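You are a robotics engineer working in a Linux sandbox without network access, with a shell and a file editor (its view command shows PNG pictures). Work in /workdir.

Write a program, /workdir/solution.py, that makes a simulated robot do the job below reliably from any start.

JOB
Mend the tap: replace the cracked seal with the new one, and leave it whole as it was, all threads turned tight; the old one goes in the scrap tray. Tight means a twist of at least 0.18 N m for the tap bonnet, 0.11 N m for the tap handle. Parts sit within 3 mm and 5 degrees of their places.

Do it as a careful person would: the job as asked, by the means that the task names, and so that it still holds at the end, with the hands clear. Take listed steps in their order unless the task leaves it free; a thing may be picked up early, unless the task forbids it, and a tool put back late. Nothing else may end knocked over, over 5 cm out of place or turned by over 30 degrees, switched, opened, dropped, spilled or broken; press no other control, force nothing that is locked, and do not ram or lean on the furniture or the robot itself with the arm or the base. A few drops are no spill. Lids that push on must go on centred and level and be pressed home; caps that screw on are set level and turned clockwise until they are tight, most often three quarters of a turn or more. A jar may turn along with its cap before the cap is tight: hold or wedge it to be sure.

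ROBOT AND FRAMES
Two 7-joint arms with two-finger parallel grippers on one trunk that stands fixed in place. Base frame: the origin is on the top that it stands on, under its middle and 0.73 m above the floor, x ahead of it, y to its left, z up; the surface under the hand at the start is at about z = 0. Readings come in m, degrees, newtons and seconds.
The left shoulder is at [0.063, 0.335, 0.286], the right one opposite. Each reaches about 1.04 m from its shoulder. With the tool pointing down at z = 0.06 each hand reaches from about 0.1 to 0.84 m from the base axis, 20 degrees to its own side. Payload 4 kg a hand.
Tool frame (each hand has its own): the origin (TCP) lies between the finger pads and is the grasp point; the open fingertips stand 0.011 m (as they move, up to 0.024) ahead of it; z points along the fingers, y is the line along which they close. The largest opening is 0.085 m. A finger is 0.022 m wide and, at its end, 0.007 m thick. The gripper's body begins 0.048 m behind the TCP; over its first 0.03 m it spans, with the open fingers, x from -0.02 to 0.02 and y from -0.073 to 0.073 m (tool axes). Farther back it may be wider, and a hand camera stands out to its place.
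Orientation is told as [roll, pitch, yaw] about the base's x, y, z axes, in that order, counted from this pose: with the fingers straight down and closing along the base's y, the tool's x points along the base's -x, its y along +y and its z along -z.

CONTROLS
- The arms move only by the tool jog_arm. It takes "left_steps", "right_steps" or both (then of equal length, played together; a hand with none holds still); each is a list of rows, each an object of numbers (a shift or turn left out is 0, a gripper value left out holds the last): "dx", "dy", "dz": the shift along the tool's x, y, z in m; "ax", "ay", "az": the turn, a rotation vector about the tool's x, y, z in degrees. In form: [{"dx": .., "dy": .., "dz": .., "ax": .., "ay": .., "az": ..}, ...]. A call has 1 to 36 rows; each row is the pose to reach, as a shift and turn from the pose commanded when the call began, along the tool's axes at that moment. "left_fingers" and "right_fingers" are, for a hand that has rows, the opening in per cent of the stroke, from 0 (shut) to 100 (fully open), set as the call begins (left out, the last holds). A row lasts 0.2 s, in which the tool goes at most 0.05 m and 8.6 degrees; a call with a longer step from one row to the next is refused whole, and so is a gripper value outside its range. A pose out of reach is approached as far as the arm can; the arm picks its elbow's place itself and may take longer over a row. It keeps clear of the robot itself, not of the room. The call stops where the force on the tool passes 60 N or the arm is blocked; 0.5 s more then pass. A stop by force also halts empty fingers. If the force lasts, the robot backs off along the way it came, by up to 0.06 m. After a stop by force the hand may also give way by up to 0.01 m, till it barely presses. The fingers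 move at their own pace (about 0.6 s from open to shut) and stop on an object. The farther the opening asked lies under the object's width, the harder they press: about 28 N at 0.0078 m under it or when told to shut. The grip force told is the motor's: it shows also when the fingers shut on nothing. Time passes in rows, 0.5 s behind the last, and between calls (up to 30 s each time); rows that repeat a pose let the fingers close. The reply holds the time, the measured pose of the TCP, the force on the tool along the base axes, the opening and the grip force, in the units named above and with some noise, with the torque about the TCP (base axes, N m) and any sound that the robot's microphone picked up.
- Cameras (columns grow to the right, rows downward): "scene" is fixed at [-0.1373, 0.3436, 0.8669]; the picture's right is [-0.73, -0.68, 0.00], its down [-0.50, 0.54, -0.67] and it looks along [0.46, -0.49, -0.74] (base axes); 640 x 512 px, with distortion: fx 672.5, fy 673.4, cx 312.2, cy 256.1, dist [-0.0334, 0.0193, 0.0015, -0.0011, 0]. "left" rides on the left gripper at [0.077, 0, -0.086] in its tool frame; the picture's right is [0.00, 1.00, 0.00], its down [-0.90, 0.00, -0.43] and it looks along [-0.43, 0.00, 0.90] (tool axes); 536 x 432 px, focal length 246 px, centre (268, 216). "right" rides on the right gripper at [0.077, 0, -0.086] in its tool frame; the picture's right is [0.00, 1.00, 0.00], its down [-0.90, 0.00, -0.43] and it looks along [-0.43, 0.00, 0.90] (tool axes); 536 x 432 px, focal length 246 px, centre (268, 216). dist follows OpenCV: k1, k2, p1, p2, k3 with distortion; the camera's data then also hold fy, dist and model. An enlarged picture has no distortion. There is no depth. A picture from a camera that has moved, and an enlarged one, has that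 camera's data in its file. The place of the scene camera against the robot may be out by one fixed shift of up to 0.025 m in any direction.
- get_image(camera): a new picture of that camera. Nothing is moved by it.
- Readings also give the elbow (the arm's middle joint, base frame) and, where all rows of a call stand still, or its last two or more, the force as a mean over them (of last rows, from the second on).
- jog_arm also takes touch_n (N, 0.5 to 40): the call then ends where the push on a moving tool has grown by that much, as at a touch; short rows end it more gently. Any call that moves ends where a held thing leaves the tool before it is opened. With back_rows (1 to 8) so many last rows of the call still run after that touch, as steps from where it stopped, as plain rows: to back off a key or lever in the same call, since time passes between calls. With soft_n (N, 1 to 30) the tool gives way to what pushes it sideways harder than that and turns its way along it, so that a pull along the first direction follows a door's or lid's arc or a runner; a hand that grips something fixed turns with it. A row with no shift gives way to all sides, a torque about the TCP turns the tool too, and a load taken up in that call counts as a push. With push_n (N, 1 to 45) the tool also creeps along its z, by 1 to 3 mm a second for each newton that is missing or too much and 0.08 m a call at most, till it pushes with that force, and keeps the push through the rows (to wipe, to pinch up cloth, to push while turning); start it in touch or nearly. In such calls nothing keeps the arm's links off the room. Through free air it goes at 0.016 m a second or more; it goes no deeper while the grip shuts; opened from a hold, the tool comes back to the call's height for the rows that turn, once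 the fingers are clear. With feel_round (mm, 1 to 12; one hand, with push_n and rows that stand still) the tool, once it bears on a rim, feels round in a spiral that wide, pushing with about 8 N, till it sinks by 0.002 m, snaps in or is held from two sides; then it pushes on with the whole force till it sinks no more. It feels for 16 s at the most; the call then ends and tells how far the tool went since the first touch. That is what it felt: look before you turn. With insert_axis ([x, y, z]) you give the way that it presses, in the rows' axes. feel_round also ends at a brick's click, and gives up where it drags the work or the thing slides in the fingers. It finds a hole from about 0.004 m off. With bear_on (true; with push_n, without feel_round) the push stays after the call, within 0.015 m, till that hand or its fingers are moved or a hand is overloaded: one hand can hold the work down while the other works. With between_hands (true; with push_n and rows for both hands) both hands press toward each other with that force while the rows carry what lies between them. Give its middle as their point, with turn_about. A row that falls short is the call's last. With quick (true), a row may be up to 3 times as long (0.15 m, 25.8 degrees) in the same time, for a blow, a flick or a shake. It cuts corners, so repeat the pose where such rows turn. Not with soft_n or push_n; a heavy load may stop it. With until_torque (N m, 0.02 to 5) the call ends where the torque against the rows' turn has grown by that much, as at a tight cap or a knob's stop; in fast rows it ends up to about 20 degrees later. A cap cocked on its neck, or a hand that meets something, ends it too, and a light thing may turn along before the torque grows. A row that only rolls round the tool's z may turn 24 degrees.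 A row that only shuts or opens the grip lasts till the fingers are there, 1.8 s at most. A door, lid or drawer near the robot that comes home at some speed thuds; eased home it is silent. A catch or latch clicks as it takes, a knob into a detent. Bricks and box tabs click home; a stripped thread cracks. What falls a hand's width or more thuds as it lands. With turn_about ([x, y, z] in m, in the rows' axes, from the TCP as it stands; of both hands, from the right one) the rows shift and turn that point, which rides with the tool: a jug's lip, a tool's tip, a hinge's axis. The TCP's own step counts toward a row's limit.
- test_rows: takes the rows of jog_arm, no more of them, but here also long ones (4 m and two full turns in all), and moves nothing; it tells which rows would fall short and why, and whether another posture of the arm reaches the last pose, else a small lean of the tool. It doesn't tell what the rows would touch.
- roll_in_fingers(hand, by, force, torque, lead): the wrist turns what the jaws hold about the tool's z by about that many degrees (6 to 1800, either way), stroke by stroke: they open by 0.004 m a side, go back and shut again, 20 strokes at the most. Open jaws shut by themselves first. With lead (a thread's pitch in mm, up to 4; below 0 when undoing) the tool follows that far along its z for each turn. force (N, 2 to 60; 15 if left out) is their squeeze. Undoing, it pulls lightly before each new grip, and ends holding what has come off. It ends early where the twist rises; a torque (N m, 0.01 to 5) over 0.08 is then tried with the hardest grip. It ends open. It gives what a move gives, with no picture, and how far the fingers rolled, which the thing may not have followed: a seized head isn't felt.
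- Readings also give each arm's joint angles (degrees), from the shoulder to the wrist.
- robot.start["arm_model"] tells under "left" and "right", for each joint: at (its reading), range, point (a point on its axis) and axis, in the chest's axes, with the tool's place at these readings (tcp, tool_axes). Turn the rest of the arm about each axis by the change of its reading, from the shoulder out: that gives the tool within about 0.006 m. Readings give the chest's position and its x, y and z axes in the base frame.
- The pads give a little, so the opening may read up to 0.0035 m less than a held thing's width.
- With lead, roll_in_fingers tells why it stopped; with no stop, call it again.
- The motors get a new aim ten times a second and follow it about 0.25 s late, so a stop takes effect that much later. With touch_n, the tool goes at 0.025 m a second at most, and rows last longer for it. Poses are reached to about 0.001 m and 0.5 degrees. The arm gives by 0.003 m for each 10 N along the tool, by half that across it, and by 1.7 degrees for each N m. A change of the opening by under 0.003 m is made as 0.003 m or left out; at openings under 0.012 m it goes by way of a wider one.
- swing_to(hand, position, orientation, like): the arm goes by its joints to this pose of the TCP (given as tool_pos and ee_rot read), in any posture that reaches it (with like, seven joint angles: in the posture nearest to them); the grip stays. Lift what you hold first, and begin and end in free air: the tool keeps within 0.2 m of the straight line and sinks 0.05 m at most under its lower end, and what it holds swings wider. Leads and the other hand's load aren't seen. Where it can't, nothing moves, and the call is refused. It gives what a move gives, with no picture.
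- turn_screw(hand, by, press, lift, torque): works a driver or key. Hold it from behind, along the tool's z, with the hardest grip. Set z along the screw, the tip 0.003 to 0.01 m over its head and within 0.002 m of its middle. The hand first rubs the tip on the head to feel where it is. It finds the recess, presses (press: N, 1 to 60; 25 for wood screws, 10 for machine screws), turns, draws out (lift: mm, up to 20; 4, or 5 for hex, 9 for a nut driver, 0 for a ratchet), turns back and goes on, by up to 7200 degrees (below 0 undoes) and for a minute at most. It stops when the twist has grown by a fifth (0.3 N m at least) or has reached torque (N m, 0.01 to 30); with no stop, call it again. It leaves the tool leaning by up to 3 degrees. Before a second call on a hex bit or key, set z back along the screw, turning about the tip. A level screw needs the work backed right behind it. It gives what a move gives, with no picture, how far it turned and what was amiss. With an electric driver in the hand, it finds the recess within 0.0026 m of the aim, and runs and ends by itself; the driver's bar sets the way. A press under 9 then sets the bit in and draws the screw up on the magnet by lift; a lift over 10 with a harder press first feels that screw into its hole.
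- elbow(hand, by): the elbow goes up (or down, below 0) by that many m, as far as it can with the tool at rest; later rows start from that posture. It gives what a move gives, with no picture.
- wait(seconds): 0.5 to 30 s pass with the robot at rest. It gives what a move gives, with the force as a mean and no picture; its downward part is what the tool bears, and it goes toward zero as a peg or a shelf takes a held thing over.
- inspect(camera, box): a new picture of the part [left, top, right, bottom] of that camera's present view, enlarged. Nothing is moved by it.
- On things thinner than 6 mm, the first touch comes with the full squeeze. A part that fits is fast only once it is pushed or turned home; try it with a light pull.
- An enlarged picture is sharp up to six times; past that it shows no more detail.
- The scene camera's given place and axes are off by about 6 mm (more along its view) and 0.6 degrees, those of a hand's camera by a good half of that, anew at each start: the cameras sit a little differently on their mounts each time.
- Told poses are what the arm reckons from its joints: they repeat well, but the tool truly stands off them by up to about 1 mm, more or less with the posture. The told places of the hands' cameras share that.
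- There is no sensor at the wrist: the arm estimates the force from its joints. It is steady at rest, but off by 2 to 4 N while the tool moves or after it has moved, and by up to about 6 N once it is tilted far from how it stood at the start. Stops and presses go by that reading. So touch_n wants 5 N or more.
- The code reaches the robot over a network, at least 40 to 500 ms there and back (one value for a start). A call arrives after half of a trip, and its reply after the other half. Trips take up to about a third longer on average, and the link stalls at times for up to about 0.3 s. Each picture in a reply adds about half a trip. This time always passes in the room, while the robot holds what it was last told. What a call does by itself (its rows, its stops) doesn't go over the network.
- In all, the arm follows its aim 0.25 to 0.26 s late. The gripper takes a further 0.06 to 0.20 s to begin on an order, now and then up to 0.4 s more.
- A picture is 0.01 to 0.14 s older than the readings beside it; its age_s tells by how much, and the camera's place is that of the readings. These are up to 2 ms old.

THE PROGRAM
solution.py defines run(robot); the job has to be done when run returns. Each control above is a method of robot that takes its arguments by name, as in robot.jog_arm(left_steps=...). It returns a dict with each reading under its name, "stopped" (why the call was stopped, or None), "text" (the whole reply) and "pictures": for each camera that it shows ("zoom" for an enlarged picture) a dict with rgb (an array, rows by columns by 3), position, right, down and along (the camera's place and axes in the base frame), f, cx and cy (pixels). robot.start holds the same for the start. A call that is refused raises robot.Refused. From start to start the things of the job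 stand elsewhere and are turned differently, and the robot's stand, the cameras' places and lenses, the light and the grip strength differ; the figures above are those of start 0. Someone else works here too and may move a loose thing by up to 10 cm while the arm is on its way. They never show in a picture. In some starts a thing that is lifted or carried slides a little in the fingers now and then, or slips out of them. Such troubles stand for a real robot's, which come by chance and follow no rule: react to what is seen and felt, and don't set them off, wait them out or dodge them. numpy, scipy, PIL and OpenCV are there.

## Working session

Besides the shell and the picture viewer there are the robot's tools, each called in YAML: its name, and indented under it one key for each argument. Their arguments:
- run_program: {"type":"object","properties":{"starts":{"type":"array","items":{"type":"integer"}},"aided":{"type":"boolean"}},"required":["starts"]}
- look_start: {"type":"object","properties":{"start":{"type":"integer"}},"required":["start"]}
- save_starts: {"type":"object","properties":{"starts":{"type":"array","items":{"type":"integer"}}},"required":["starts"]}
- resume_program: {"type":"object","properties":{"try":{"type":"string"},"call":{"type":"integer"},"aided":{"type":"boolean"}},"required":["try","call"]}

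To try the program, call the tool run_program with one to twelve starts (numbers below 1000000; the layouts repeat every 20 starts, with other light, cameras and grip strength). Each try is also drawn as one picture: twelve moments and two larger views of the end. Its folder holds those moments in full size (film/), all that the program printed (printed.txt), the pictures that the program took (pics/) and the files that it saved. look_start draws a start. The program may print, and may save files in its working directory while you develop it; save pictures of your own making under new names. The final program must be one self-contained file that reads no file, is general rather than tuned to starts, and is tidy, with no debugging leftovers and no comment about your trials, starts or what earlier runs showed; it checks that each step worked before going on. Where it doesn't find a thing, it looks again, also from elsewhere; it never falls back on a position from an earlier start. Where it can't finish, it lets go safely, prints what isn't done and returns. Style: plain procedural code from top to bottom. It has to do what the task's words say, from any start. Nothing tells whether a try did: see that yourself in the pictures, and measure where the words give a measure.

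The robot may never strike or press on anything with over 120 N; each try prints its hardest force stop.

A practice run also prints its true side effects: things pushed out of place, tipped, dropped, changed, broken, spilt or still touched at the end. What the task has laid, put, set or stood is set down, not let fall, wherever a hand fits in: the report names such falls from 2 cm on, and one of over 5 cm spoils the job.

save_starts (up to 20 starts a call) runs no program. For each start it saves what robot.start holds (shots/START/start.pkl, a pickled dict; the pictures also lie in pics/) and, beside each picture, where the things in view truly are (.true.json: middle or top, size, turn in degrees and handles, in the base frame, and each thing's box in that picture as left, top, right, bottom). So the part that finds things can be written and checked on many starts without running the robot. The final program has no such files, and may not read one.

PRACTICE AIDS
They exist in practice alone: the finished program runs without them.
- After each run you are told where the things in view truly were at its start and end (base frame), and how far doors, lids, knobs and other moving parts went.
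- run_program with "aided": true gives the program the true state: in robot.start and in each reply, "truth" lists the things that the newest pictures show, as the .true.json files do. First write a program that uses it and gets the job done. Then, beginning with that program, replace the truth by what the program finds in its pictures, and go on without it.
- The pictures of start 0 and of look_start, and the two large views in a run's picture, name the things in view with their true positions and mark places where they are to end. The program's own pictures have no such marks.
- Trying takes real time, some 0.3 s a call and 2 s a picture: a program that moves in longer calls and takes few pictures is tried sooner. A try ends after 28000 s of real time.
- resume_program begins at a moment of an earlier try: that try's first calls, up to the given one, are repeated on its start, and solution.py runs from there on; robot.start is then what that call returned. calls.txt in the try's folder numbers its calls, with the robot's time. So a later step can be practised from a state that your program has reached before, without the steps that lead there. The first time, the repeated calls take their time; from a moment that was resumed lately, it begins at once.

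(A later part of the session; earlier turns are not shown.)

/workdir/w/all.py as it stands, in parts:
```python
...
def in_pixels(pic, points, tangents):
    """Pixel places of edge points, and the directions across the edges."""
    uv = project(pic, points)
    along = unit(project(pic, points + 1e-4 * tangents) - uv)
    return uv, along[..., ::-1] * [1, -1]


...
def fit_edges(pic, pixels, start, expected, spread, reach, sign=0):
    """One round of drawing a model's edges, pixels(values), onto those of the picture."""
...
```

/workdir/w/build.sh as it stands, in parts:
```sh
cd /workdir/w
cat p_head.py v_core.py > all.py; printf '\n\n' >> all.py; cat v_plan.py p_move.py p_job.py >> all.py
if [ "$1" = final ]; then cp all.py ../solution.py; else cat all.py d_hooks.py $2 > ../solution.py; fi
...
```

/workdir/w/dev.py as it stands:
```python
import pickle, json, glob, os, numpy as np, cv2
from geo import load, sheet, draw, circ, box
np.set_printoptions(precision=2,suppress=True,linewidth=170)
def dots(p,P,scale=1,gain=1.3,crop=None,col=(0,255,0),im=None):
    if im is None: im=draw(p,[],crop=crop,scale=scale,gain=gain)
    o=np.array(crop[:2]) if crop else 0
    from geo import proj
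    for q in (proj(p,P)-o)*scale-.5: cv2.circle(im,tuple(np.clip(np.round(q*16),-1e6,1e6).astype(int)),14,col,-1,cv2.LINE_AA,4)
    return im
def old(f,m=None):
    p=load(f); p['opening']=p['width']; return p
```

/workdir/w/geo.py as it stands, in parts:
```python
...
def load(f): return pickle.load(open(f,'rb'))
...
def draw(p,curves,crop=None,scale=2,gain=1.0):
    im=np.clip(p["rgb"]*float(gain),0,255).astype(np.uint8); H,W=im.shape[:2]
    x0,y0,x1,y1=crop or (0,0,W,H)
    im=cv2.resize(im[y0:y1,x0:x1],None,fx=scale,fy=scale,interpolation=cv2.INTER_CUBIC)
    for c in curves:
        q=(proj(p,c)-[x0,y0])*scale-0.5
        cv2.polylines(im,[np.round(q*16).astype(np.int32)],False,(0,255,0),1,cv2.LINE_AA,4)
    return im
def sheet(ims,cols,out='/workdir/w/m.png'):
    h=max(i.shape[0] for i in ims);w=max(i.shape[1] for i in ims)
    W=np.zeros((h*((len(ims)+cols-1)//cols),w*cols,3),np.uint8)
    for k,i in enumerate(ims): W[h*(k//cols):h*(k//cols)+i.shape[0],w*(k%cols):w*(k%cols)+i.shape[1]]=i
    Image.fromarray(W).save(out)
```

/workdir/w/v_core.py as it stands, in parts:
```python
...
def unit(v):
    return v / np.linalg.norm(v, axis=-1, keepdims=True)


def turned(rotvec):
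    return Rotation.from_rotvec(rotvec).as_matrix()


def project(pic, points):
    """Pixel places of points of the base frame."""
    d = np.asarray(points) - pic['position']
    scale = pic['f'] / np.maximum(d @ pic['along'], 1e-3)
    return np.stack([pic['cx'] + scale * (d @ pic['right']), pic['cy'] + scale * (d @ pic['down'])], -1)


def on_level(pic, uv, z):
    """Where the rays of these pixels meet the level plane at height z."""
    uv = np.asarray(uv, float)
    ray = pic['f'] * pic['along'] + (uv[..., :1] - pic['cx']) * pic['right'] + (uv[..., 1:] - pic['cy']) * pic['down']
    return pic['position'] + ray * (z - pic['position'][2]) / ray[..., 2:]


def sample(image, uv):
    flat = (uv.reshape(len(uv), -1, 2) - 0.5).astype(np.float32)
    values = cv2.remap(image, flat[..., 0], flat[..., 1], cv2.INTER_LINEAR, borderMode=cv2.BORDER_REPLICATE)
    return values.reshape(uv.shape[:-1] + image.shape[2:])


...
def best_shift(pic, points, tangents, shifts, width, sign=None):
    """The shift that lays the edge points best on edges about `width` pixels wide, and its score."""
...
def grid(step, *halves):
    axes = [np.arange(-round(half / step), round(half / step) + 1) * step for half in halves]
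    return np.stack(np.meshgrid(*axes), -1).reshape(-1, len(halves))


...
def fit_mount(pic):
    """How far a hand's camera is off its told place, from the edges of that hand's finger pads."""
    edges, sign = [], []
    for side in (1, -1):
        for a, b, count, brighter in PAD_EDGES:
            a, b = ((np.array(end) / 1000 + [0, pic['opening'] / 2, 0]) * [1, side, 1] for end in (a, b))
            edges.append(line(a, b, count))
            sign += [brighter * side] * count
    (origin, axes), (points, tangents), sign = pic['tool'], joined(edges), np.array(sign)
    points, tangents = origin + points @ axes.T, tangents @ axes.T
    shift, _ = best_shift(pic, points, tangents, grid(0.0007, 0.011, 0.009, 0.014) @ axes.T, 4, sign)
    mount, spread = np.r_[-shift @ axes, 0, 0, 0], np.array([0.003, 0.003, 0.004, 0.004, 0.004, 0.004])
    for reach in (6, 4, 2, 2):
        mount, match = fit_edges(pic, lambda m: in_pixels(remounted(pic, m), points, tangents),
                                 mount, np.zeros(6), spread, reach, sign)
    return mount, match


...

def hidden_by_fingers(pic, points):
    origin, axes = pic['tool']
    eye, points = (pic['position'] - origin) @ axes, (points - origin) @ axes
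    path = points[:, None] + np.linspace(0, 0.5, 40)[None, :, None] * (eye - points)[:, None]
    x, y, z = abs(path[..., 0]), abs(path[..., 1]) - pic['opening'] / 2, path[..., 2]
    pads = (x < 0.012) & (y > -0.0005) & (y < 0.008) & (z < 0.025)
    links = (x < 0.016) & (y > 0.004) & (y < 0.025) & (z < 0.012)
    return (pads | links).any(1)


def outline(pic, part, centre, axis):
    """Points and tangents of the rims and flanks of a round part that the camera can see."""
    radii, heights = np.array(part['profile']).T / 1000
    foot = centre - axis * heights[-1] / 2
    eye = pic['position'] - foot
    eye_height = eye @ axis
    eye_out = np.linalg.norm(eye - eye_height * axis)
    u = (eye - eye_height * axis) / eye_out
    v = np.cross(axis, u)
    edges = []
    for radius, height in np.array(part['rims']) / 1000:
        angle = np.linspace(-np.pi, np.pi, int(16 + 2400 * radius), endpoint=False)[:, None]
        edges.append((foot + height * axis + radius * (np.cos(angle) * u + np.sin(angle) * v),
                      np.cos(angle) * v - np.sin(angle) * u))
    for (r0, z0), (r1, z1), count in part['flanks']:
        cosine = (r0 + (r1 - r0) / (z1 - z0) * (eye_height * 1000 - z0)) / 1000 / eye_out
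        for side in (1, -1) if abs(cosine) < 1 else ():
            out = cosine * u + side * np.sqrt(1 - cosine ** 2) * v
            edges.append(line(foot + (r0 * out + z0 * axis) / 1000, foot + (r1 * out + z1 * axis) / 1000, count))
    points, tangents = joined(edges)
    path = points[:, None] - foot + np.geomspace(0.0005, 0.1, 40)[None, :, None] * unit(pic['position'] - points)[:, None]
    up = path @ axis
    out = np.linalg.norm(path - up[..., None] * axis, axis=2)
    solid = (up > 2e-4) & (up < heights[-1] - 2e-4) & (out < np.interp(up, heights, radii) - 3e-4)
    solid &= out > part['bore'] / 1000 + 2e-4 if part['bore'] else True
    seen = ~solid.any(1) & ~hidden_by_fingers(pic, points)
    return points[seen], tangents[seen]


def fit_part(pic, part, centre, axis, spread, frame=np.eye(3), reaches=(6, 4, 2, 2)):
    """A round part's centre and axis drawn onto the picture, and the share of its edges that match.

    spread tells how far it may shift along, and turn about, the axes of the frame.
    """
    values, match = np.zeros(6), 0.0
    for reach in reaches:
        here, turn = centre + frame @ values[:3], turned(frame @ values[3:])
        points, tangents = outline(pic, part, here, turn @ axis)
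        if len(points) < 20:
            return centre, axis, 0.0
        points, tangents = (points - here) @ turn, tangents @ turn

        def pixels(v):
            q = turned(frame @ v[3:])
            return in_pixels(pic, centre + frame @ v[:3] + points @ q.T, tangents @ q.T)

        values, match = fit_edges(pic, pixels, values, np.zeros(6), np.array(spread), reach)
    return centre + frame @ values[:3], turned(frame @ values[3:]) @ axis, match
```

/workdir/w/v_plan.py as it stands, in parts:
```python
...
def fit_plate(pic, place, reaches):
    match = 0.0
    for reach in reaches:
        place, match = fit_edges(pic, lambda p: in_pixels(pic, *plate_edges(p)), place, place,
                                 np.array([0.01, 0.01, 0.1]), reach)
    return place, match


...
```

```bash
cd /workdir/w && mkdir -p old019 && cp p_head.py v_core.py v_plan.py p_move.py p_job.py d_hooks.py old019/ && cat > p_head.py <<'E'
"""Mend the tap: handle and bonnet off, cracked seal into the scrap tray, new seal on, all screwed tight again.

Lengths are in metres unless marked. A pose is [x, y, z, roll, pitch, yaw] of a tool, angles in degrees;
its pitch is called the lean. One arm works at a time while the other waits at its side.
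"""
import cv2
import numpy as np
from scipy.optimize import least_squares
from scipy.spatial.transform import Rotation

UP = np.array([0.0, 0.0, 1.0])
SIDE = {'left': 1, 'right': -1}
SHOULDER = np.array([0.063, 0.335, 0.286])
YAWS = range(-150, 151, 15)
LEANS = (-35, -20, -10, 0, 10, 20, 35, 45, 55)
TOO_AWKWARD = 40
STUD_TOP = 0.127
TRAY_FLOOR = 0.004
STROKE = 120  # degrees of one turn of the wrist on a thread
TIGHT = 0.33  # N m

# The table top as a map of square cells.
CELL = 0.002
CELLS = np.stack(np.meshgrid(np.arange(-0.12, 0.66, CELL), np.arange(-0.56, 0.6, CELL), 0.0, indexing='ij'), -1)[:, :, 0]
WORK_AREA = (CELLS[..., 0] > -0.06) & (CELLS[..., 0] < 0.56) & (abs(CELLS[..., 1] - 0.02) < 0.48)
MAST_CELLS = (abs(CELLS[..., 0] + 0.02) < 0.09) & (abs(CELLS[..., 1]) < 0.034) | (np.linalg.norm(CELLS, axis=2) < 0.05)
ARM_CELLS = np.hypot(CELLS[..., 0] - SHOULDER[0], abs(CELLS[..., 1]) - SHOULDER[1]) < 0.048
ROBOT_CELLS = MAST_CELLS | ARM_CELLS

# Edges of a finger pad as its camera sees them: both ends (mm, y from the pad's face), points, brighter side.
PAD_EDGES = [((8, 0.2, 21.45), (-8, 0.2, 21.45), 12, -1), ((-11.2, 0.2, 19), (-11.2, 0.2, -12), 20, -1),
             ((10.9, 5.5, 17.75), (10.9, 2.5, 17.75), 6, -1), ((10.9, 6.8, -12), (10.9, 6.8, 10), 10, 1),
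             ((10.9, 1.7, 17), (10.9, 1.7, -12), 12, 1), ((10.9, 3, -16.2), (10.9, 6.5, -16.2), 8, 1),
             ((-11.2, 0.8, -16.1), (-11.2, 3, -16.1), 5, -1)]

# The round parts. profile, rims, flanks and bore are (radius, height) in mm; seat is the height of the centre on
# the whole tap; the pads shut to `shut` and hold `grip` above the centre, `depth` ahead of the tool's origin.
# The seals have no thread (no turns), are soft, and are the same either way up.
HANDLE = dict(name='handle', width=0.0305, height=0.079, taper=0.058, seat=0.1535, pitch=0.00125, turns=6,
              shut=0.0185, grip=0.0245, depth=0.0, bore=0,
              profile=[(12, 0), (12, 17), (11.2, 18), (15.5, 59), (15.5, 72), (10, 79)],
              rims=[(12, 0), (12, 17), (15.7, 59), (15.8, 66), (15.5, 72), (10, 79)],
              flanks=[((12, 1), (12, 16), 5), ((11.4, 20), (15.3, 57), 14)])
BONNET = dict(name='bonnet', width=0.034, height=0.023, taper=0.0, seat=0.0895, pitch=0.0015, turns=3,
              shut=0.022, grip=0.0, depth=0.016, bore=5.4,
              profile=[(17.3, 0), (17.3, 19), (16.5, 22), (15.7, 23)],
              rims=[(17.3, 0), (17.2, 19), (15.7, 23), (5.5, 23)], flanks=[((17.3, 1), (17.3, 18), 6)])
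NEW_SEAL = dict(name='new seal', width=0.0207, height=0.011, taper=0.0, seat=0.0915, pitch=0.0, turns=0,
                shut=0.017, grip=0.0, depth=0.021, bore=5.2,
                profile=[(9.7, 0), (10.5, 0.7), (10.5, 10.3), (9.7, 11)],
                rims=[(6.3, 0), (5.2, 1), (10.5, 0.7), (10.5, 10.3), (5.2, 10), (6.3, 11)],
                flanks=[((10.5, 1), (10.5, 10), 4)])
OLD_SEAL = dict(NEW_SEAL, name='cracked seal')
PARTS = (HANDLE, BONNET, OLD_SEAL, NEW_SEAL)

state = {}  # the robot, its last readings, the commanded poses, the cameras, the working hand, what it holds
world = {}  # where things were last seen


class Setback(Exception):
    """Something did not go as planned."""


E
python3 - <<'E'
def sub(f, a, b):
    s=open(f).read(); assert s.count(a)==1,(f,a,s.count(a)); open(f,'w').write(s.replace(a,b))
s=open('v_core.py').read()
a=s.index("def on_level"); b=s.index("def sample"); s=s[:a]+s[b:]
s=s.replace('''    seen = ~solid.any(1) & ~hidden_by_fingers(pic, points)
''','''    jaws, squash = pic['tool'][1][:, 1], max(0, 1 - pic['opening'] / part['width'])
    points -= squash * np.outer((points - centre) @ jaws, jaws)
    seen = ~solid.any(1) & ~hidden_by_fingers(pic, points)
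''')
s=s.replace("def hidden_by_fingers",'''def resting_height(part, axis):
    """How high a part's centre is over what it rests on."""
    radii, heights = np.array(part['profile']).T / 1000
    return np.max(radii * np.hypot(*axis[:2]) - (heights - part['height'] / 2) * axis[2])


def resting_axes(part):
    """The axes of a part that stands, stands on its head or lies on its side."""
    headings = np.radians(np.arange(0, 360 if part['turns'] else 180, 5 if part is HANDLE else 10))
    return [UP] + [-UP] * bool(part['turns']) + [unit(np.array([np.cos(h), np.sin(h), part['taper']])) for h in headings]


def hidden_by_fingers''')
s=s.replace("frame=np.eye(3), reaches=(6, 4, 2, 2)):","frame=np.eye(3)):").replace("    for reach in reaches:\n        here,","    for reach in (6, 4, 2, 2):\n        here,")
s=s.rstrip('\n')+'''


def has_its_colour(pic, part, centre, axis):
    """The new seal is blue, and no other part is."""
    points = centre + 0.8 * (outline(pic, part, centre, axis)[0] - centre)
    colour = np.log(sample(pic['rgb'].astype(np.float32), project(pic, points)[None])[0] + 12)
    return (np.median(colour[:, 2] - colour[:, 0]) > 0.4) == (part is NEW_SEAL)


def find_part(pic, part, guesses, shifts, spread, frame=np.eye(3), width=3):
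    """Centre, axis and match of the best fit of a part, starting from guesses (centre, axis) and shifts of them."""
    trials = []
    for centre, axis in guesses:
        points, tangents = outline(pic, part, centre, axis)
        if len(points) >= 20:
            shift, score = best_shift(pic, points, tangents, shifts, width)
            trials.append((score, centre + shift, axis))
    fits = [fit_part(pic, part, *trial[1:], spread, frame) for trial in sorted(trials, key=lambda t: -t[0])[:4]]
    fits = [fit for fit in fits if fit[2] > 0.2 and has_its_colour(pic, part, *fit[:2])]
    return max(fits, key=lambda fit: fit[2], default=(*guesses[0], 0.0))


def find_near(pic, part, guesses, radius, leeway=0.0):
    """A part that rests within this radius of one of the guesses; leeway frees its height and its tilt."""
    pixel = np.linalg.norm(guesses[0][0] - pic['position']) / pic['f']
    step = max(3 * pixel, radius / 25)
    spread = [0.003, 0.003, 0.0001 + leeway, 0.005 + 30 * leeway, 0.005 + 30 * leeway, 0.1]
    return find_part(pic, part, guesses, grid(step, radius, radius, 0), spread, width=step / pixel)


def find_on_stud(pic, part, centre, rise):
    """A part on the stud, at this centre or up to `rise` above it."""
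    shifts = grid(0.0006, 0.0012, 0.0012, rise / 2 + 0.003) + rise / 2 * UP
    return find_part(pic, part, [(centre, UP)], shifts, [0.0003, 0.0003, 0.003, 0.005, 0.005, 0.005])


def find_in_fingers(pic, part, centre, axis):
    """A held part, in the tool's axes; it may have slid, or swung about the line of the jaws."""
    origin, axes = pic['tool']
    pivot, fits = centre + part['grip'] * axis, []
    for tilts, reach in (([0], 0.002), (range(-30, 31, 5), 0.012)):
        turns = [turned([0, np.radians(tilt), 0]) for tilt in tilts]
        guesses = [(origin + axes @ (pivot + turn @ (centre - pivot)), axes @ turn @ axis) for turn in turns]
        shifts = grid(0.0006, reach, 0, reach) @ axes.T
        fits.append(find_part(pic, part, guesses, shifts, [0.003, 0.001, 0.003, 0.03, 0.08, 0.03], axes))
        if fits[0][2] > 0.7:
            break
    seen, along, match = fits[-1] if fits[-1][2] > fits[0][2] + 0.05 else fits[0]
    return (seen - origin) @ axes, along @ axes, match
'''
open('v_core.py','w').write(s)
E
cat > t10.py <<'E'
import sys; exec(open('p_head.py').read()); exec(open('v_core.py').read())
from dev import *
P={p['name']:p for p in PARTS}; N={'handle':'tap handle','bonnet':'tap bonnet'}
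def true(p,name):
    for t in p['truth'] or []:
        if t['name']==N.get(name,name): return t
if __name__=='__main__':
  for f in sorted(glob.glob('../runs/019*/*held_%s.pkl'%sys.argv[1])):
    p=load(f); part=P[p['part']]; c,a,m=find_in_fingers(p,part,*p['guess']); t=true(p,p['part']); o,ax=p['tool']
    print(f[8:24],'%.2f'%m,c*1000,np.degrees(a[:2]),'err',(o+ax@c-t['centre'])*1000 if t else None, 'tilt %.1f vs'%np.degrees(np.arccos((ax@a)[2])),t and t['tilt'])
E
python3 t10.py new_seal; python3 t10.py bonnet;  python3 t10.py handle
```

```text
019_start21/022_ 0.84 [ 0.42  0.54 20.3 ] [ 0.19 -0.46] err [0.42 0.23 0.5 ] tilt 0.3 vs 0
019_start21/023_ 0.87 [-0.06 -0.03 20.83] [ 0.21 -0.27] err [ 0.85 -0.37  0.17] tilt 0.2 vs 0
019_start21/024_ 0.83 [ 0.    0.1  20.65] [ 0.14 -0.33] err [ 0.79 -0.24  0.25] tilt 0.3 vs 0
019_start22/020_ 0.85 [ 0.3   0.22 20.89] [ 9.55 -0.69] err [-1.14  0.57  1.32] tilt 1.2 vs 1
019_start23/019_ 0.89 [-0.18  0.18 19.97] [-0.37  0.04] err [-0.79 -0.35  0.73] tilt 0.6 vs 0
019_start23/020_ 0.88 [-0.07  0.17 20.24] [-0.36 -0.01] err [-0.8  -0.86  1.26] tilt 0.6 vs 0
019_start24/022_ 0.85 [-0.95  0.81 20.74] [ 0.06 -0.44] err [0.76 0.18 0.67] tilt 0.5 vs 0
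019_start24/023_ 0.84 [-0.71  0.6  20.38] [-0.13 -0.41] err [0.67 0.24 0.62] tilt 0.7 vs 1
019_start24/024_ 0.84 [-0.3   0.68 19.45] [-0.24 -0.36] err [0.6  0.61 0.65] tilt 0.7 vs 1
019_start25/024_ 0.76 [ 1.04 -0.38 19.67] [-0.31  0.26] err [-1.21 -0.58  1.43] tilt 0.6 vs 0
019_start26/024_ 0.79 [ 1.22  0.66 19.35] [-0.4   0.03] err [-1.62  0.2   1.85] tilt 0.4 vs 0
019_start26/025_ 0.59 [-2.43 -0.04 26.15] [-11.35   2.27] err [ 3.51 -0.39 -4.87] tilt 3.5 vs 9
019_start26/026_ 0.68 [-0.2   0.34 20.5 ] [ 9.5  -0.85] err [ 0.12 -0.07 -0.46] tilt 17.8 vs 17
019_start26/027_ 0.86 [ 0.81  0.92 19.68] [ 8.78 -0.67] err [-1.08  0.09  1.  ] tilt 1.6 vs 2
019_start26/028_ 0.86 [ 0.93  0.81 19.67] [ 8.85 -0.47] err [-0.63  0.41  1.03] tilt 0.5 vs 0
019_start27/024_ 0.92 [ 0.7  -0.55 20.44] [-0.31  0.73] err [-0.3  -0.19  0.76] tilt 0.9 vs 1
019_start21/011_ 0.69 [-0.57 -0.1  16.99] [-1.89  0.23] err [ 0.83 -0.23 -0.79] tilt 1.7 vs 1
019_start21/028_ 0.74 [-0.23  0.02 19.26] [-1.07  0.05] err [ 0.39  0.59 -0.06] tilt 0.6 vs 0
019_start21/029_ 0.73 [ 0.07 -0.04 18.91] [-1.12  0.13] err [ 0.47 -0.08 -0.21] tilt 0.1 vs 1
019_start22/012_ 0.69 [ 0.44  0.29 17.19] [-0.5   0.17] err [ 0.01  0.36 -0.79] tilt 0.5 vs 0
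019_start22/013_ 0.72 [ 0.19  0.17 17.62] [-0.43  0.13] err [-0.02  0.91 -0.12] tilt 0.5 vs 0
019_start22/024_ 0.74 [-0.86 -0.31 16.24] [-1.21 -0.18] err [ 0.47  0.69 -0.33] tilt 0.6 vs 1
019_start23/011_ 0.78 [ 0.13  0.67 17.3 ] [-1.64  0.11] err [-0.24 -0.3  -0.  ] tilt 1.3 vs 0
019_start23/012_ 0.80 [ 0.06  0.22 17.51] [-1.69  0.14] err [-0.03 -0.95 -0.11] tilt 0.3 vs 1
019_start23/024_ 0.75 [ 0.23  0.47 15.51] [-0.89  0.02] err [ 0.28  0.04 -0.31] tilt 0.3 vs 1
019_start24/011_ 0.77 [-0.49  0.28 17.07] [-0.66 -0.21] err [ 1.78 -0.82 -1.57] tilt 0.4 vs 0
019_start24/028_ 0.78 [ 1.08  0.49 14.98] [-0.61 -0.21] err [1.35 0.03 0.62] tilt 0.6 vs 0
019_start24/029_ 0.78 [ 1.27  0.64 15.03] [-0.62 -0.24] err [0.69 0.03 0.46] tilt 0.2 vs 1
019_start25/012_ 0.75 [-0.48 -0.43 16.37] [-0.92  0.17] err [ 0.58 -0.43  0.73] tilt 0.9 vs 0
019_start25/013_ 0.78 [-0.52 -0.5  16.67] [-0.83  0.23] err [ 0.22 -0.33  0.14] tilt 0.4 vs 1
019_start25/028_ 0.68 [ 0.67 -0.43 15.82] [-1.19  0.42] err [-0.58 -0.51  0.47] tilt 0.6 vs 1
019_start26/012_ 0.81 [-0.5   0.38 17.08] [-0.83  0.01] err [ 0.47  0.21 -0.68] tilt 0.9 vs 0
019_start26/013_ 0.79 [-0.05  0.47 16.92] [-0.83  0.06] err [ 0.73 -0.23 -0.32] tilt 0.2 vs 1
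019_start26/032_ 0.77 [-0.33  0.51 16.03] [-0.84  0.04] err [ 1.06 -0.03 -0.13] tilt 0.5 vs 1
019_start27/012_ 0.73 [-0.9  -0.6  16.21] [-1.2   0.02] err [-0.2  -0.29 -0.3 ] tilt 1.1 vs 0
019_start27/013_ 0.76 [-0.73 -0.44 16.25] [-1.21  0.05] err [ 0.39 -0.14 -0.23] tilt 0.1 vs 1
019_start27/028_ 0.74 [ 0.37 -0.66 15.49] [-0.64 -0.14] err [ 0.69 -0.65 -0.2 ] tilt 0.4 vs 1
019_start21/009_ 0.74 [ 0.53  0.18 23.48] [-0.3  -0.04] err [-0.55 -0.44  0.42] tilt 0.3 vs 0
019_start21/033_ 0.71 [ 0.5   0.17 25.11] [-0.23  0.04] err [-0.43  0.02  0.69] tilt 0.2 vs 0
019_start22/009_ 0.73 [ 0.98 -0.18 24.15] [ 0.58 -0.18] err [-0.9  -0.28 -0.04] tilt 0.3 vs 0
019_start22/010_ 0.74 [ 0.69  0.37 24.36] [ 0.52 -0.15] err [-1.09  0.39  0.06] tilt 0.5 vs 1
019_start22/028_ 0.78 [-0.42 -0.13 24.06] [ 0.09 -0.25] err [ 0.29 -0.11  0.13] tilt 0.4 vs 0
019_start23/009_ 0.73 [ 0.59  0.14 23.98] [-0.39 -0.04] err [-0.23 -0.41  0.82] tilt 0.5 vs 1
019_start23/028_ 0.80 [ 0.79  0.33 24.36] [-0.14  0.09] err [-1.06 -1.05  0.33] tilt 0.1 vs 0
019_start24/009_ 0.81 [-0.01  0.51 24.23] [-0.77 -0.04] err [ 0.65  0.51 -1.53] tilt 0.7 vs 1
019_start24/033_ 0.79 [ 0.21  0.54 24.52] [-0.1   0.06] err [ 0.47 -0.2   0.79] tilt 0.2 vs 0
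019_start25/009_ 0.72 [ 0.82 -0.64 23.37] [-0.32 -0.04] err [-0.36 -0.7   0.43] tilt 0.4 vs 1
019_start25/010_ 0.72 [ 1.48 -0.53 23.47] [-0.47 -0.03] err [-1.09 -0.12  1.21] tilt 0.2 vs 0
019_start25/032_ 0.75 [ 1.15 -0.66 24.24] [-0.21 -0.21] err [-0.22 -0.55  0.86] tilt 0.3 vs 0
019_start25/033_ 0.78 [ 0.99 -0.51 24.47] [-0.22 -0.21] err [-0.18 -0.87  0.23] tilt 0.3 vs 0
019_start26/009_ 0.77 [ 0.56  0.53 23.64] [-0.47  0.02] err [-0.01  0.37  0.26] tilt 0.4 vs 0
019_start26/010_ 0.72 [ 0.81  0.4  23.59] [-0.36  0.1 ] err [-0.94  0.12  0.4 ] tilt 0.3 vs 0
019_start26/036_ 0.76 [-0.23  0.51 24.53] [-0.26  0.05] err [-0.82 -0.15  0.17] tilt 0.2 vs 0
019_start27/009_ 0.79 [ 0.47 -0.16 22.51] [-0.26  0.16] err [-0.02  0.25  1.5 ] tilt 0.5 vs 1
019_start27/010_ 0.78 [ 0.43 -0.38 22.56] [-0.4   0.13] err [-0.44  0.87  0.84] tilt 0.0 vs 0
019_start27/032_ 0.77 [ 1.34 -0.46 23.38] [ 0.16 -0.05] err [-0.23 -1.04  1.02] tilt 0.1 vs 0
019_start27/033_ 0.78 [ 1.35 -0.51 23.23] [ 0.16 -0.1 ] err [-0.72 -0.5   1.08] tilt 0.1 vs 0
```

```bash
cd /workdir/w && cat > t11.py <<'E'
exec(open('t10.py').read().split('if __name__')[0])
for f in ['21/022','22/020','23/019','24/022','25/024','26/024','27/024','26/028']+sorted(glob.glob('../runs/019*/*see_new_seal.pkl'))[1::3]:
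    p=load(glob.glob('../runs/019_start%s*.pkl'%f)[0] if len(f)<8 else f); part=NEW_SEAL; o,ax=p['tool']
    if len(f)<8: c,a,m=find_in_fingers(p,part,*p['guess']); g=o+ax@p['guess'][0]; c=o+ax@c; a=ax@a
    else: c,a,m=p['fit']; g=c
    q=dict(p,opening=.03); P0,T=outline(q,part,c,a); Pp=(P0-c)@ax
    keep=~hidden_by_fingers(p,c+(Pp*[1,min(1,p['opening']/.0207),1])@ax.T); Pp=Pp[keep];T=T[keep]
    ray=unit(c-p['position']); c=c+ray*((g-c)@ray)
    v=np.array([0,0,0,0,min(0,p['opening']/.0207-1)*.7,0])
    for reach in (8,6,4,2,2):
        v,m=fit_edges(p,lambda v:in_pixels(p,c+v[0]*p['right']+v[1]*p['down']+(Pp*(1+v[3:]))@turned([0,v[2],0]).T@ax.T,T),v,v,np.array([.003,.003,.01,.1,.1,.02]),reach)
    print(f[-28:-12] or f,'%.1f'%(p['opening']*1000),'match %.2f'%m,'mm',v[3:]*[21,21,11])
E
python3 t11.py
```

```text
21/022 19.2 match 0.89 mm [ 0.7  -1.45 -0.33]
22/020 18.9 match 0.92 mm [ 0.3  -1.38 -0.01]
23/019 19.2 match 0.91 mm [ 0.6  -1.32 -0.42]
24/022 19.5 match 0.91 mm [ 0.75 -1.28 -0.33]
25/024 18.7 match 0.83 mm [ 0.69 -1.6  -0.38]
26/024 18.7 match 0.85 mm [ 0.83 -1.62 -0.45]
27/024 19.2 match 0.91 mm [ 0.65 -1.34 -0.19]
26/028 20.5 match 0.90 mm [ 0.2   0.01 -0.1 ]
start21/021_see_ 33.9 match 0.93 mm [ 0.32  0.03 -0.08]
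start22/019_see_ 33.9 match 0.95 mm [ 0.54 -0.01 -0.39]
start23/018_see_ 33.2 match 0.92 mm [ 0.31  0.07 -0.06]
start24/021_see_ 33.3 match 0.88 mm [0.39 0.16 0.12]
start25/023_see_ 33.1 match 0.86 mm [0.16 0.15 0.12]
start26/023_see_ 33.5 match 0.93 mm [ 0.34  0.12 -0.13]
start27/023_see_ 33.3 match 0.94 mm [0.22 0.09 0.16]
```

```bash
cd /workdir/w && python3 - <<'E'
def sub(f, a, b):
    s=open(f).read(); assert s.count(a)==1,(f,a,s.count(a)); open(f,'w').write(s.replace(a,b))
sub('v_core.py','''    points -= squash * np.outer((points - centre) @ jaws, jaws)
''','''    for direction, growth in ((jaws, -0.8 * squash), (np.cross(jaws, axis), 0.4 * squash)):
        points += growth * np.outer((points - centre) @ direction, direction)
''')
sub('v_core.py','''"""Points and tangents of the rims and flanks of a round part that the camera can see."""''','''"""Points and tangents of the rims and flanks of a round part that the camera can see; a grip makes it oval."""''')
E
python3 t10.py new_seal; cat > t12.py <<'E'
exec(open('t10.py').read().split('if __name__')[0])
for s in range(21,28):
    d='../runs/019_start%d/'%s
    for name in ('cracked_seal','new_seal','bonnet','handle'):
        f=sorted(glob.glob(d+'*see_%s.pkl'%name))[0 if name=='cracked_seal' else -1]; p=load(f); g=p['guess'][0]; out=''
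        for part in PARTS:
            c0=np.r_[g[:2],part['seat']]
            c,a,m=find_on_stud(p,part,c0,STUD_TOP+part['height']/2-part['seat']); out+=' | %s %.2f %5.1f'%(part['name'][:3],m,(c-c0)[2]*1000)
        print(s,name[:6],out)
E
python3 t12.py | sort -k2,2 -s
```

```text
019_start21/022_ 0.88 [-0.84  0.52 21.94] [-0.63 -0.46] err [ 1.67  0.21 -1.14] tilt 0.6 vs 0
019_start21/023_ 0.88 [-1.3  -0.02 22.46] [-0.61 -0.43] err [ 2.08 -0.36 -1.47] tilt 1.0 vs 0
019_start21/024_ 0.82 [-1.28  0.08 22.34] [-0.63 -0.3 ] err [ 2.07 -0.26 -1.45] tilt 0.9 vs 0
019_start22/020_ 0.81 [-1.45  0.27 23.3 ] [ 8.63 -0.76] err [ 0.14  0.62 -1.37] tilt 2.0 vs 1
019_start23/019_ 0.91 [-1.6  0.2 21.9] [-0.99  0.02] err [ 0.62 -0.32 -1.2 ] tilt 1.2 vs 0
019_start23/020_ 0.89 [-1.5   0.19 22.16] [-1.    0.07] err [ 0.62 -0.83 -0.66] tilt 1.2 vs 0
019_start24/022_ 0.88 [-1.85  0.81 21.98] [-0.59 -0.43] err [ 1.66  0.17 -0.57] tilt 0.4 vs 0
019_start24/023_ 0.92 [-1.56  0.6  21.57] [-0.83 -0.47] err [ 1.51  0.24 -0.57] tilt 1.4 vs 1
019_start24/024_ 0.91 [-1.26  0.67 20.79] [-0.89 -0.37] err [ 1.56  0.61 -0.69] tilt 1.3 vs 1
019_start25/024_ 0.80 [-0.81 -0.39 22.  ] [-1.27  0.26] err [ 0.63 -0.58 -0.9 ] tilt 1.5 vs 0
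019_start26/024_ 0.76 [-0.69  0.65 21.84] [-1.07  0.3 ] err [ 0.29  0.19 -0.64] tilt 1.1 vs 0
019_start26/025_ 0.57 [-2.8   0.07 25.7 ] [-9.36  1.55] err [ 3.79 -0.27 -4.37] tilt 1.8 vs 9
019_start26/026_ 0.73 [ 0.03  0.38 20.24] [ 9.24 -0.67] err [-0.15 -0.02 -0.23] tilt 17.5 vs 17
019_start26/027_ 0.89 [ 0.59  0.93 19.98] [ 8.71 -0.65] err [-0.89  0.1   0.68] tilt 1.5 vs 2
019_start26/028_ 0.87 [ 0.72  0.81 19.94] [ 8.77 -0.49] err [-0.46  0.41  0.72] tilt 0.6 vs 0
019_start27/024_ 0.92 [-0.7  -0.54 22.41] [-1.01  0.71] err [ 1.1  -0.18 -1.21] tilt 1.3 vs 1
21 bonnet  | han 0.25   0.3 | bon 0.68  -2.2 | cra 0.39  -2.6 | new 0.00   0.0
22 bonnet  | han 0.21  -3.0 | bon 0.68  -2.9 | cra 0.33  -2.4 | new 0.00   0.0
23 bonnet  | han 0.00   0.0 | bon 0.74  -2.0 | cra 0.36  -2.8 | new 0.00   0.0
24 bonnet  | han 0.00   0.0 | bon 0.77  -1.1 | cra 0.35  -2.7 | new 0.00   0.0
25 bonnet  | han 0.00   0.0 | bon 0.74  -2.0 | cra 0.30  -1.9 | new 0.00   0.0
26 bonnet  | han 0.27   5.3 | bon 0.71  -2.0 | cra 0.56  -2.6 | new 0.00   0.0
27 bonnet  | han 0.00   0.0 | bon 0.76  -1.3 | cra 0.39  -0.0 | new 0.00   0.0
21 cracke  | han 0.00   0.0 | bon 0.27   7.6 | cra 0.81   0.5 | new 0.00   0.0
22 cracke  | han 0.00   0.0 | bon 0.24   3.0 | cra 0.70   1.1 | new 0.00   0.0
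23 cracke  | han 0.00   0.0 | bon 0.25   4.1 | cra 0.77   1.1 | new 0.00   0.0
24 cracke  | han 0.20  -2.2 | bon 0.24   2.5 | cra 0.80   0.5 | new 0.00   0.0
25 cracke  | han 0.00   0.0 | bon 0.24   3.8 | cra 0.83   1.2 | new 0.00   0.0
26 cracke  | han 0.21  -2.5 | bon 0.29   3.9 | cra 0.78   1.0 | new 0.00   0.0
27 cracke  | han 0.27  -2.2 | bon 0.38   1.5 | cra 0.82   1.0 | new 0.00   0.0
21 handle  | han 0.81   0.1 | bon 0.61  -4.9 | cra 0.40  -3.4 | new 0.00   0.0
22 handle  | han 0.87  -0.5 | bon 0.56   2.7 | cra 0.39  -1.4 | new 0.00   0.0
23 handle  | han 0.86   0.6 | bon 0.64  -3.8 | cra 0.37  -0.9 | new 0.00   0.0
24 handle  | han 0.89   1.1 | bon 0.64   0.5 | cra 0.44  -5.3 | new 0.00   0.0
25 handle  | han 0.82   0.7 | bon 0.58  -2.3 | cra 0.42  -1.1 | new 0.00   0.0
26 handle  | han 0.74   0.5 | bon 0.72  -4.6 | cra 0.55  -1.1 | new 0.00   0.0
27 handle  | han 0.86   0.7 | bon 0.60   0.7 | cra 0.35  -3.0 | new 0.00   0.0
21 new_se  | han 0.00   0.0 | bon 0.31  -2.0 | cra 0.00   0.0 | new 0.79   0.4
22 new_se  | han 0.00   0.0 | bon 0.21  10.8 | cra 0.00   0.0 | new 0.78   0.3
23 new_se  | han 0.00   0.0 | bon 0.27   4.3 | cra 0.00   0.0 | new 0.78   0.5
24 new_se  | han 0.00   0.0 | bon 0.25   5.7 | cra 0.00   0.0 | new 0.77   1.3
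25 new_se  | han 0.00   0.0 | bon 0.22   0.9 | cra 0.00   0.0 | new 0.77   0.3
26 new_se  | han 0.36  -3.1 | bon 0.45   9.7 | cra 0.00   0.0 | new 0.80   1.2
27 new_se  | han 0.00   0.0 | bon 0.27   4.4 | cra 0.00   0.0 | new 0.81   1.3
```

```bash
cd /workdir/w && sed -i 's/(jaws, -0.8 \* squash), (np.cross(jaws, axis), 0.4 \* squash)/(jaws, -0.85 * squash), (np.cross(jaws, axis), 0.15 * squash)/' v_core.py && python3 t10.py new_seal | cut -c1-20,60-100 && cat > show.py <<'E'
import sys; exec(open('/workdir/w/p_head.py').read()); exec(open('/workdir/w/v_core.py').read())
from dev import *
P={p['name']:p for p in PARTS}
ims=[]
for f in sys.argv[2:]:
    p=load(f); im=None
    if 'fit' in p:
        c,a=p['fit'][:2]
        if 'held' in f: c,a=p['tool'][0]+p['tool'][1]@c,p['tool'][1]@a
        im=dots(p,outline(p,P[p['part']],c,a)[0])
    else: im=draw(p,[],scale=1,gain=1.2)
    cv2.putText(im,f.split('runs/')[-1][:-4]+(' %.2f'%p['fit'][2] if 'fit' in p and len(p['fit'])>2 else ''),(4,14),0,.5,(255,255,0),1,cv2.LINE_AA); ims.append(im)
sheet(ims,int(sys.argv[1]))
E
python3 show.py 3 ../runs/019_start21/*see_bonnet.pkl ../runs/019_start21/028* ../runs/019_start26/*see_bonnet.pkl(N) 2>/dev/null || true
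```

```text
019_start21/022_ 0.8 [ 1.21  0.21 -0.51] tilt 0.2 vs 0
019_start21/023_ 0.8 [ 1.56 -0.37 -0.75] tilt 0.4 vs 0
019_start21/024_ 0.8 [ 1.52 -0.25 -0.7 ] tilt 0.4 vs 0
019_start22/020_ 0.8 [-0.46  0.59 -0.08] tilt 1.3 vs 1
019_start23/019_ 0.9 [ 0.02 -0.33 -0.35] tilt 0.6 vs 0
019_start23/020_ 0.9 [-0.1  -0.84  0.31] tilt 0.8 vs 0
019_start24/022_ 0.8 [ 1.34  0.18 -0.11] tilt 0.4 vs 0
019_start24/023_ 0.8 [1.06 0.23 0.07] tilt 1.0 vs 1
019_start24/024_ 0.8 [ 1.16  0.61 -0.12] tilt 0.9 vs 1
019_start25/024_ 0.8 [-0.12 -0.59  0.09] tilt 0.6 vs 0
019_start26/024_ 0.7 [-0.76  0.21  0.74] tilt 0.6 vs 0
019_start26/025_ 0.5rr [ 5.05 -0.42 -6.48] tilt 4.1 vs 9
019_start26/026_ 0.6 0.09 -0.05 -0.44] tilt 17.7 vs 17
019_start26/027_ 0.8 [-0.97  0.1   0.81] tilt 1.6 vs 2
019_start26/028_ 0.8 [-0.56  0.41  0.89] tilt 0.5 vs 0
019_start27/024_ 0.9 [ 0.31 -0.17 -0.09] tilt 0.9 vs 1bash: syntax error near unexpected token `('
bash: `python3 show.py 3 ../runs/019_start21/*see_bonnet.pkl ../runs/019_start21/028* ../runs/019_start26/*see_bonnet.pkl(N) 2>/dev/null || true'
```

```bash
cd /workdir/w && python3 show.py 3 ../runs/019_start21/*see_bonnet.pkl ../runs/019_start21/028* $(ls ../runs/019_start26/*see_bonnet.pkl | tail -1)
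```

```text
(no output)
```

View /workdir/w/m.png

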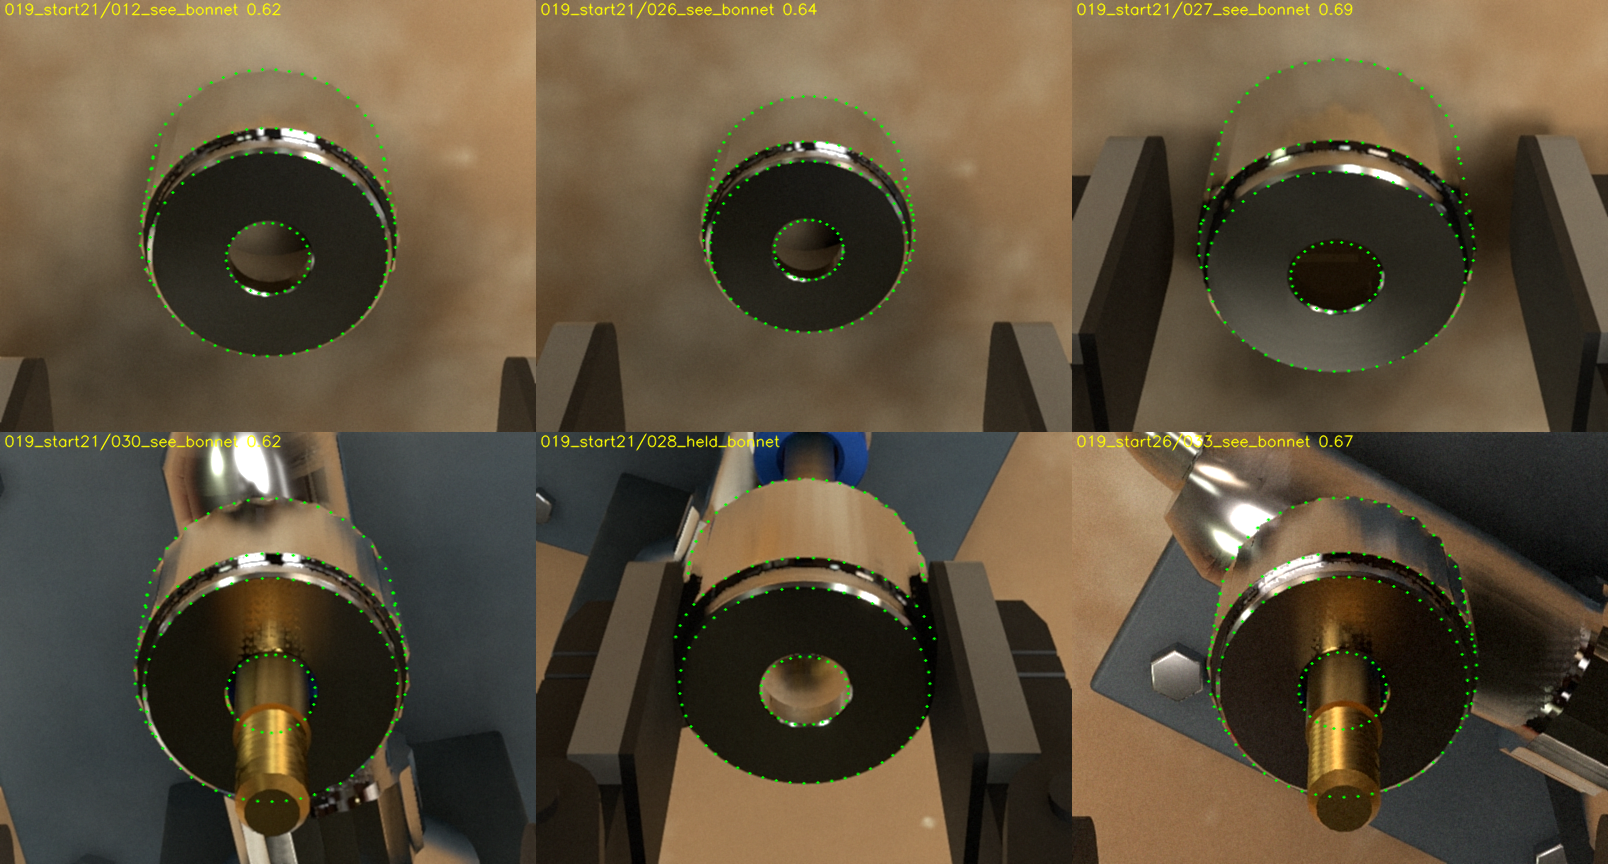

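```bash
cd /workdir/w && cat > t13.py <<'E'
exec(open('t10.py').read().split('if __name__')[0])
from scipy.ndimage import maximum_filter
def rzmap(pic,c,rs,zs,a1,a2):
    im=cv2.GaussianBlur(pic['rgb'].astype(np.float32),(0,0),0.8)
    to=pic['position']-c; a0=np.arctan2(to[1],to[0]); h=np.radians(np.linspace(a1,a2,25)); a=a0+np.r_[h,-h]; M=np.zeros((len(zs),len(rs)))
    for i,z in enumerate(zs):
        Q=c+np.stack([rs[:,None]*np.cos(a),rs[:,None]*np.sin(a),z+0*rs[:,None]*a],-1); T=np.stack([-np.sin(a),np.cos(a),0*a],-1)
        uv=project(pic,Q); t=unit(project(pic,Q+1e-4*T)-uv); n=t[...,::-1]*[1,-1]
        d=np.linalg.norm(sample(im,uv+.7*n)-sample(im,uv-.7*n),axis=-1); M[i]=np.mean(d/(d+10),1)
    return M
rs=np.arange(.004,.019,.0001); zs=np.arange(-.002,.026,.0001); M1=M2=0; n=0
for f in sorted(glob.glob('../runs/019*/*see_bonnet.pkl')):
    p=load(f); c=p['fit'][0].copy(); c[2]=0 if c[2]<.05 else .078
    M1=M1+rzmap(p,c,rs,zs,0,90); M2=M2+rzmap(p,c,rs,zs,0,180); n+=1
for M in (M1/n,M2/n):
    ii=sorted(np.argwhere(M==maximum_filter(M,(9,5))),key=lambda q:-M[tuple(q)])[:8]
    print([(round(rs[j]*1000,1),round(zs[i]*1000,1),round(M[i,j],2)) for i,j in ii])
sheet([cv2.cvtColor(cv2.resize((M[::-1]/M.max()*255).astype(np.uint8),None,fx=3,fy=3),cv2.COLOR_GRAY2RGB) for M in (M1,M2)],2)
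E
python3 t13.py | sed 's/np.float64//g'
```

```text
[((17.1), (18.8), (0.71)), ((15.7), (23.1), (0.67)), ((16.2), (22.4), (0.64)), ((15.7), (19.2), (0.62)), ((15.9), (16.0), (0.55)), ((16.8), (21.8), (0.52)), ((17.1), (21.0), (0.52)), ((14.5), (14.8), (0.49))]
[((15.6), (22.9), (0.66)), ((16.1), (22.2), (0.6)), ((17.2), (19.1), (0.55)), ((5.6), (22.6), (0.53)), ((4.5), (24.6), (0.34)), ((13.2), (9.3), (0.32)), ((12.4), (10.9), (0.32)), ((4.9), (21.0), (0.32))]
```

```bash
cd /workdir/w && python3 - <<'E'
def sub(f, a, b):
    s=open(f).read(); assert s.count(a)==1,(f,a,s.count(a)); open(f,'w').write(s.replace(a,b))
sub('p_head.py',"profile=[(17.3, 0), (17.3, 19), (16.5, 22), (15.7, 23)]","profile=[(17.1, 0), (17.1, 19), (16.3, 22), (15.6, 23)]")
sub('p_head.py',"rims=[(17.3, 0), (17.2, 19), (15.7, 23), (5.5, 23)], flanks=[((17.3, 1), (17.3, 18), 6)]","rims=[(17, 0), (17.1, 18.9), (15.55, 23), (5.6, 22.9)], flanks=[((17, 1), (17, 18), 6)]")
E
python3 t12.py | grep bonnet; python3 t10.py bonnet | cut -c1-22,60-110
```

```text
21 bonnet  | han 0.25   0.3 | bon 0.74  -1.3 | cra 0.39  -2.6 | new 0.00   0.0
22 bonnet  | han 0.21  -3.0 | bon 0.72  -1.5 | cra 0.33  -2.4 | new 0.00   0.0
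23 bonnet  | han 0.00   0.0 | bon 0.71  -0.6 | cra 0.36  -2.8 | new 0.00   0.0
24 bonnet  | han 0.00   0.0 | bon 0.74  -0.0 | cra 0.35  -2.7 | new 0.00   0.0
25 bonnet  | han 0.00   0.0 | bon 0.75  -0.9 | cra 0.30  -1.9 | new 0.00   0.0
26 bonnet  | han 0.27   5.3 | bon 0.74  -0.5 | cra 0.56  -2.6 | new 0.00   0.0
27 bonnet  | han 0.00   0.0 | bon 0.75   0.1 | cra 0.39  -0.0 | new 0.00   0.0
019_start21/011_ 0.64  [ 0.09 -0.21 -0.  ] tilt 1.8 vs 1
019_start21/028_ 0.70  [-0.3   0.34  0.75] tilt 1.0 vs 0
019_start21/029_ 0.65  [-0.19 -0.31  0.55] tilt 0.4 vs 1
019_start22/012_ 0.71  [-0.64  0.16 -0.03] tilt 0.7 vs 0
019_start22/013_ 0.73  [-0.65  0.74  0.59] tilt 0.6 vs 0
019_start22/024_ 0.64  [ 0.41 -0.06  0.51] tilt 1.1 vs 1
019_start23/011_ 0.65  [-0.85 -0.26  0.72] tilt 1.4 vs 0
019_start23/012_ 0.73  [-0.65 -0.95  0.6 ] tilt 0.4 vs 1
019_start23/024_ 0.72  [-0.27  0.34  0.39] tilt 0.5 vs 1
019_start24/011_ 0.72  [ 1.17 -0.75 -0.89] tilt 0.6 vs 0
019_start24/028_ 0.74  [0.85 0.28 1.25] tilt 1.0 vs 0
019_start24/029_ 0.77  [0.23 0.26 1.03] tilt 0.4 vs 1
019_start25/012_ 0.72  [-0.23 -0.44  1.61] tilt 1.3 vs 0
019_start25/013_ 0.68  [-0.55 -0.34  0.88] tilt 0.4 vs 1
019_start25/028_ 0.67  [-1.34 -0.31  1.27] tilt 0.8 vs 1
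019_start26/012_ 0.71  [-0.28  0.22  0.16] tilt 1.0 vs 0
019_start26/013_ 0.71  [-0.1  -0.26  0.59] tilt 0.4 vs 1
019_start26/032_ 0.71  [0.37 0.38 0.73] tilt 0.7 vs 1
019_start27/012_ 0.76  [-0.7  -0.06  0.28] tilt 1.2 vs 0
019_start27/013_ 0.76  [-0.14  0.12  0.39] tilt 0.3 vs 1
019_start27/028_ 0.74  [ 0.09 -0.91  0.54] tilt 0.4 vs 1
```

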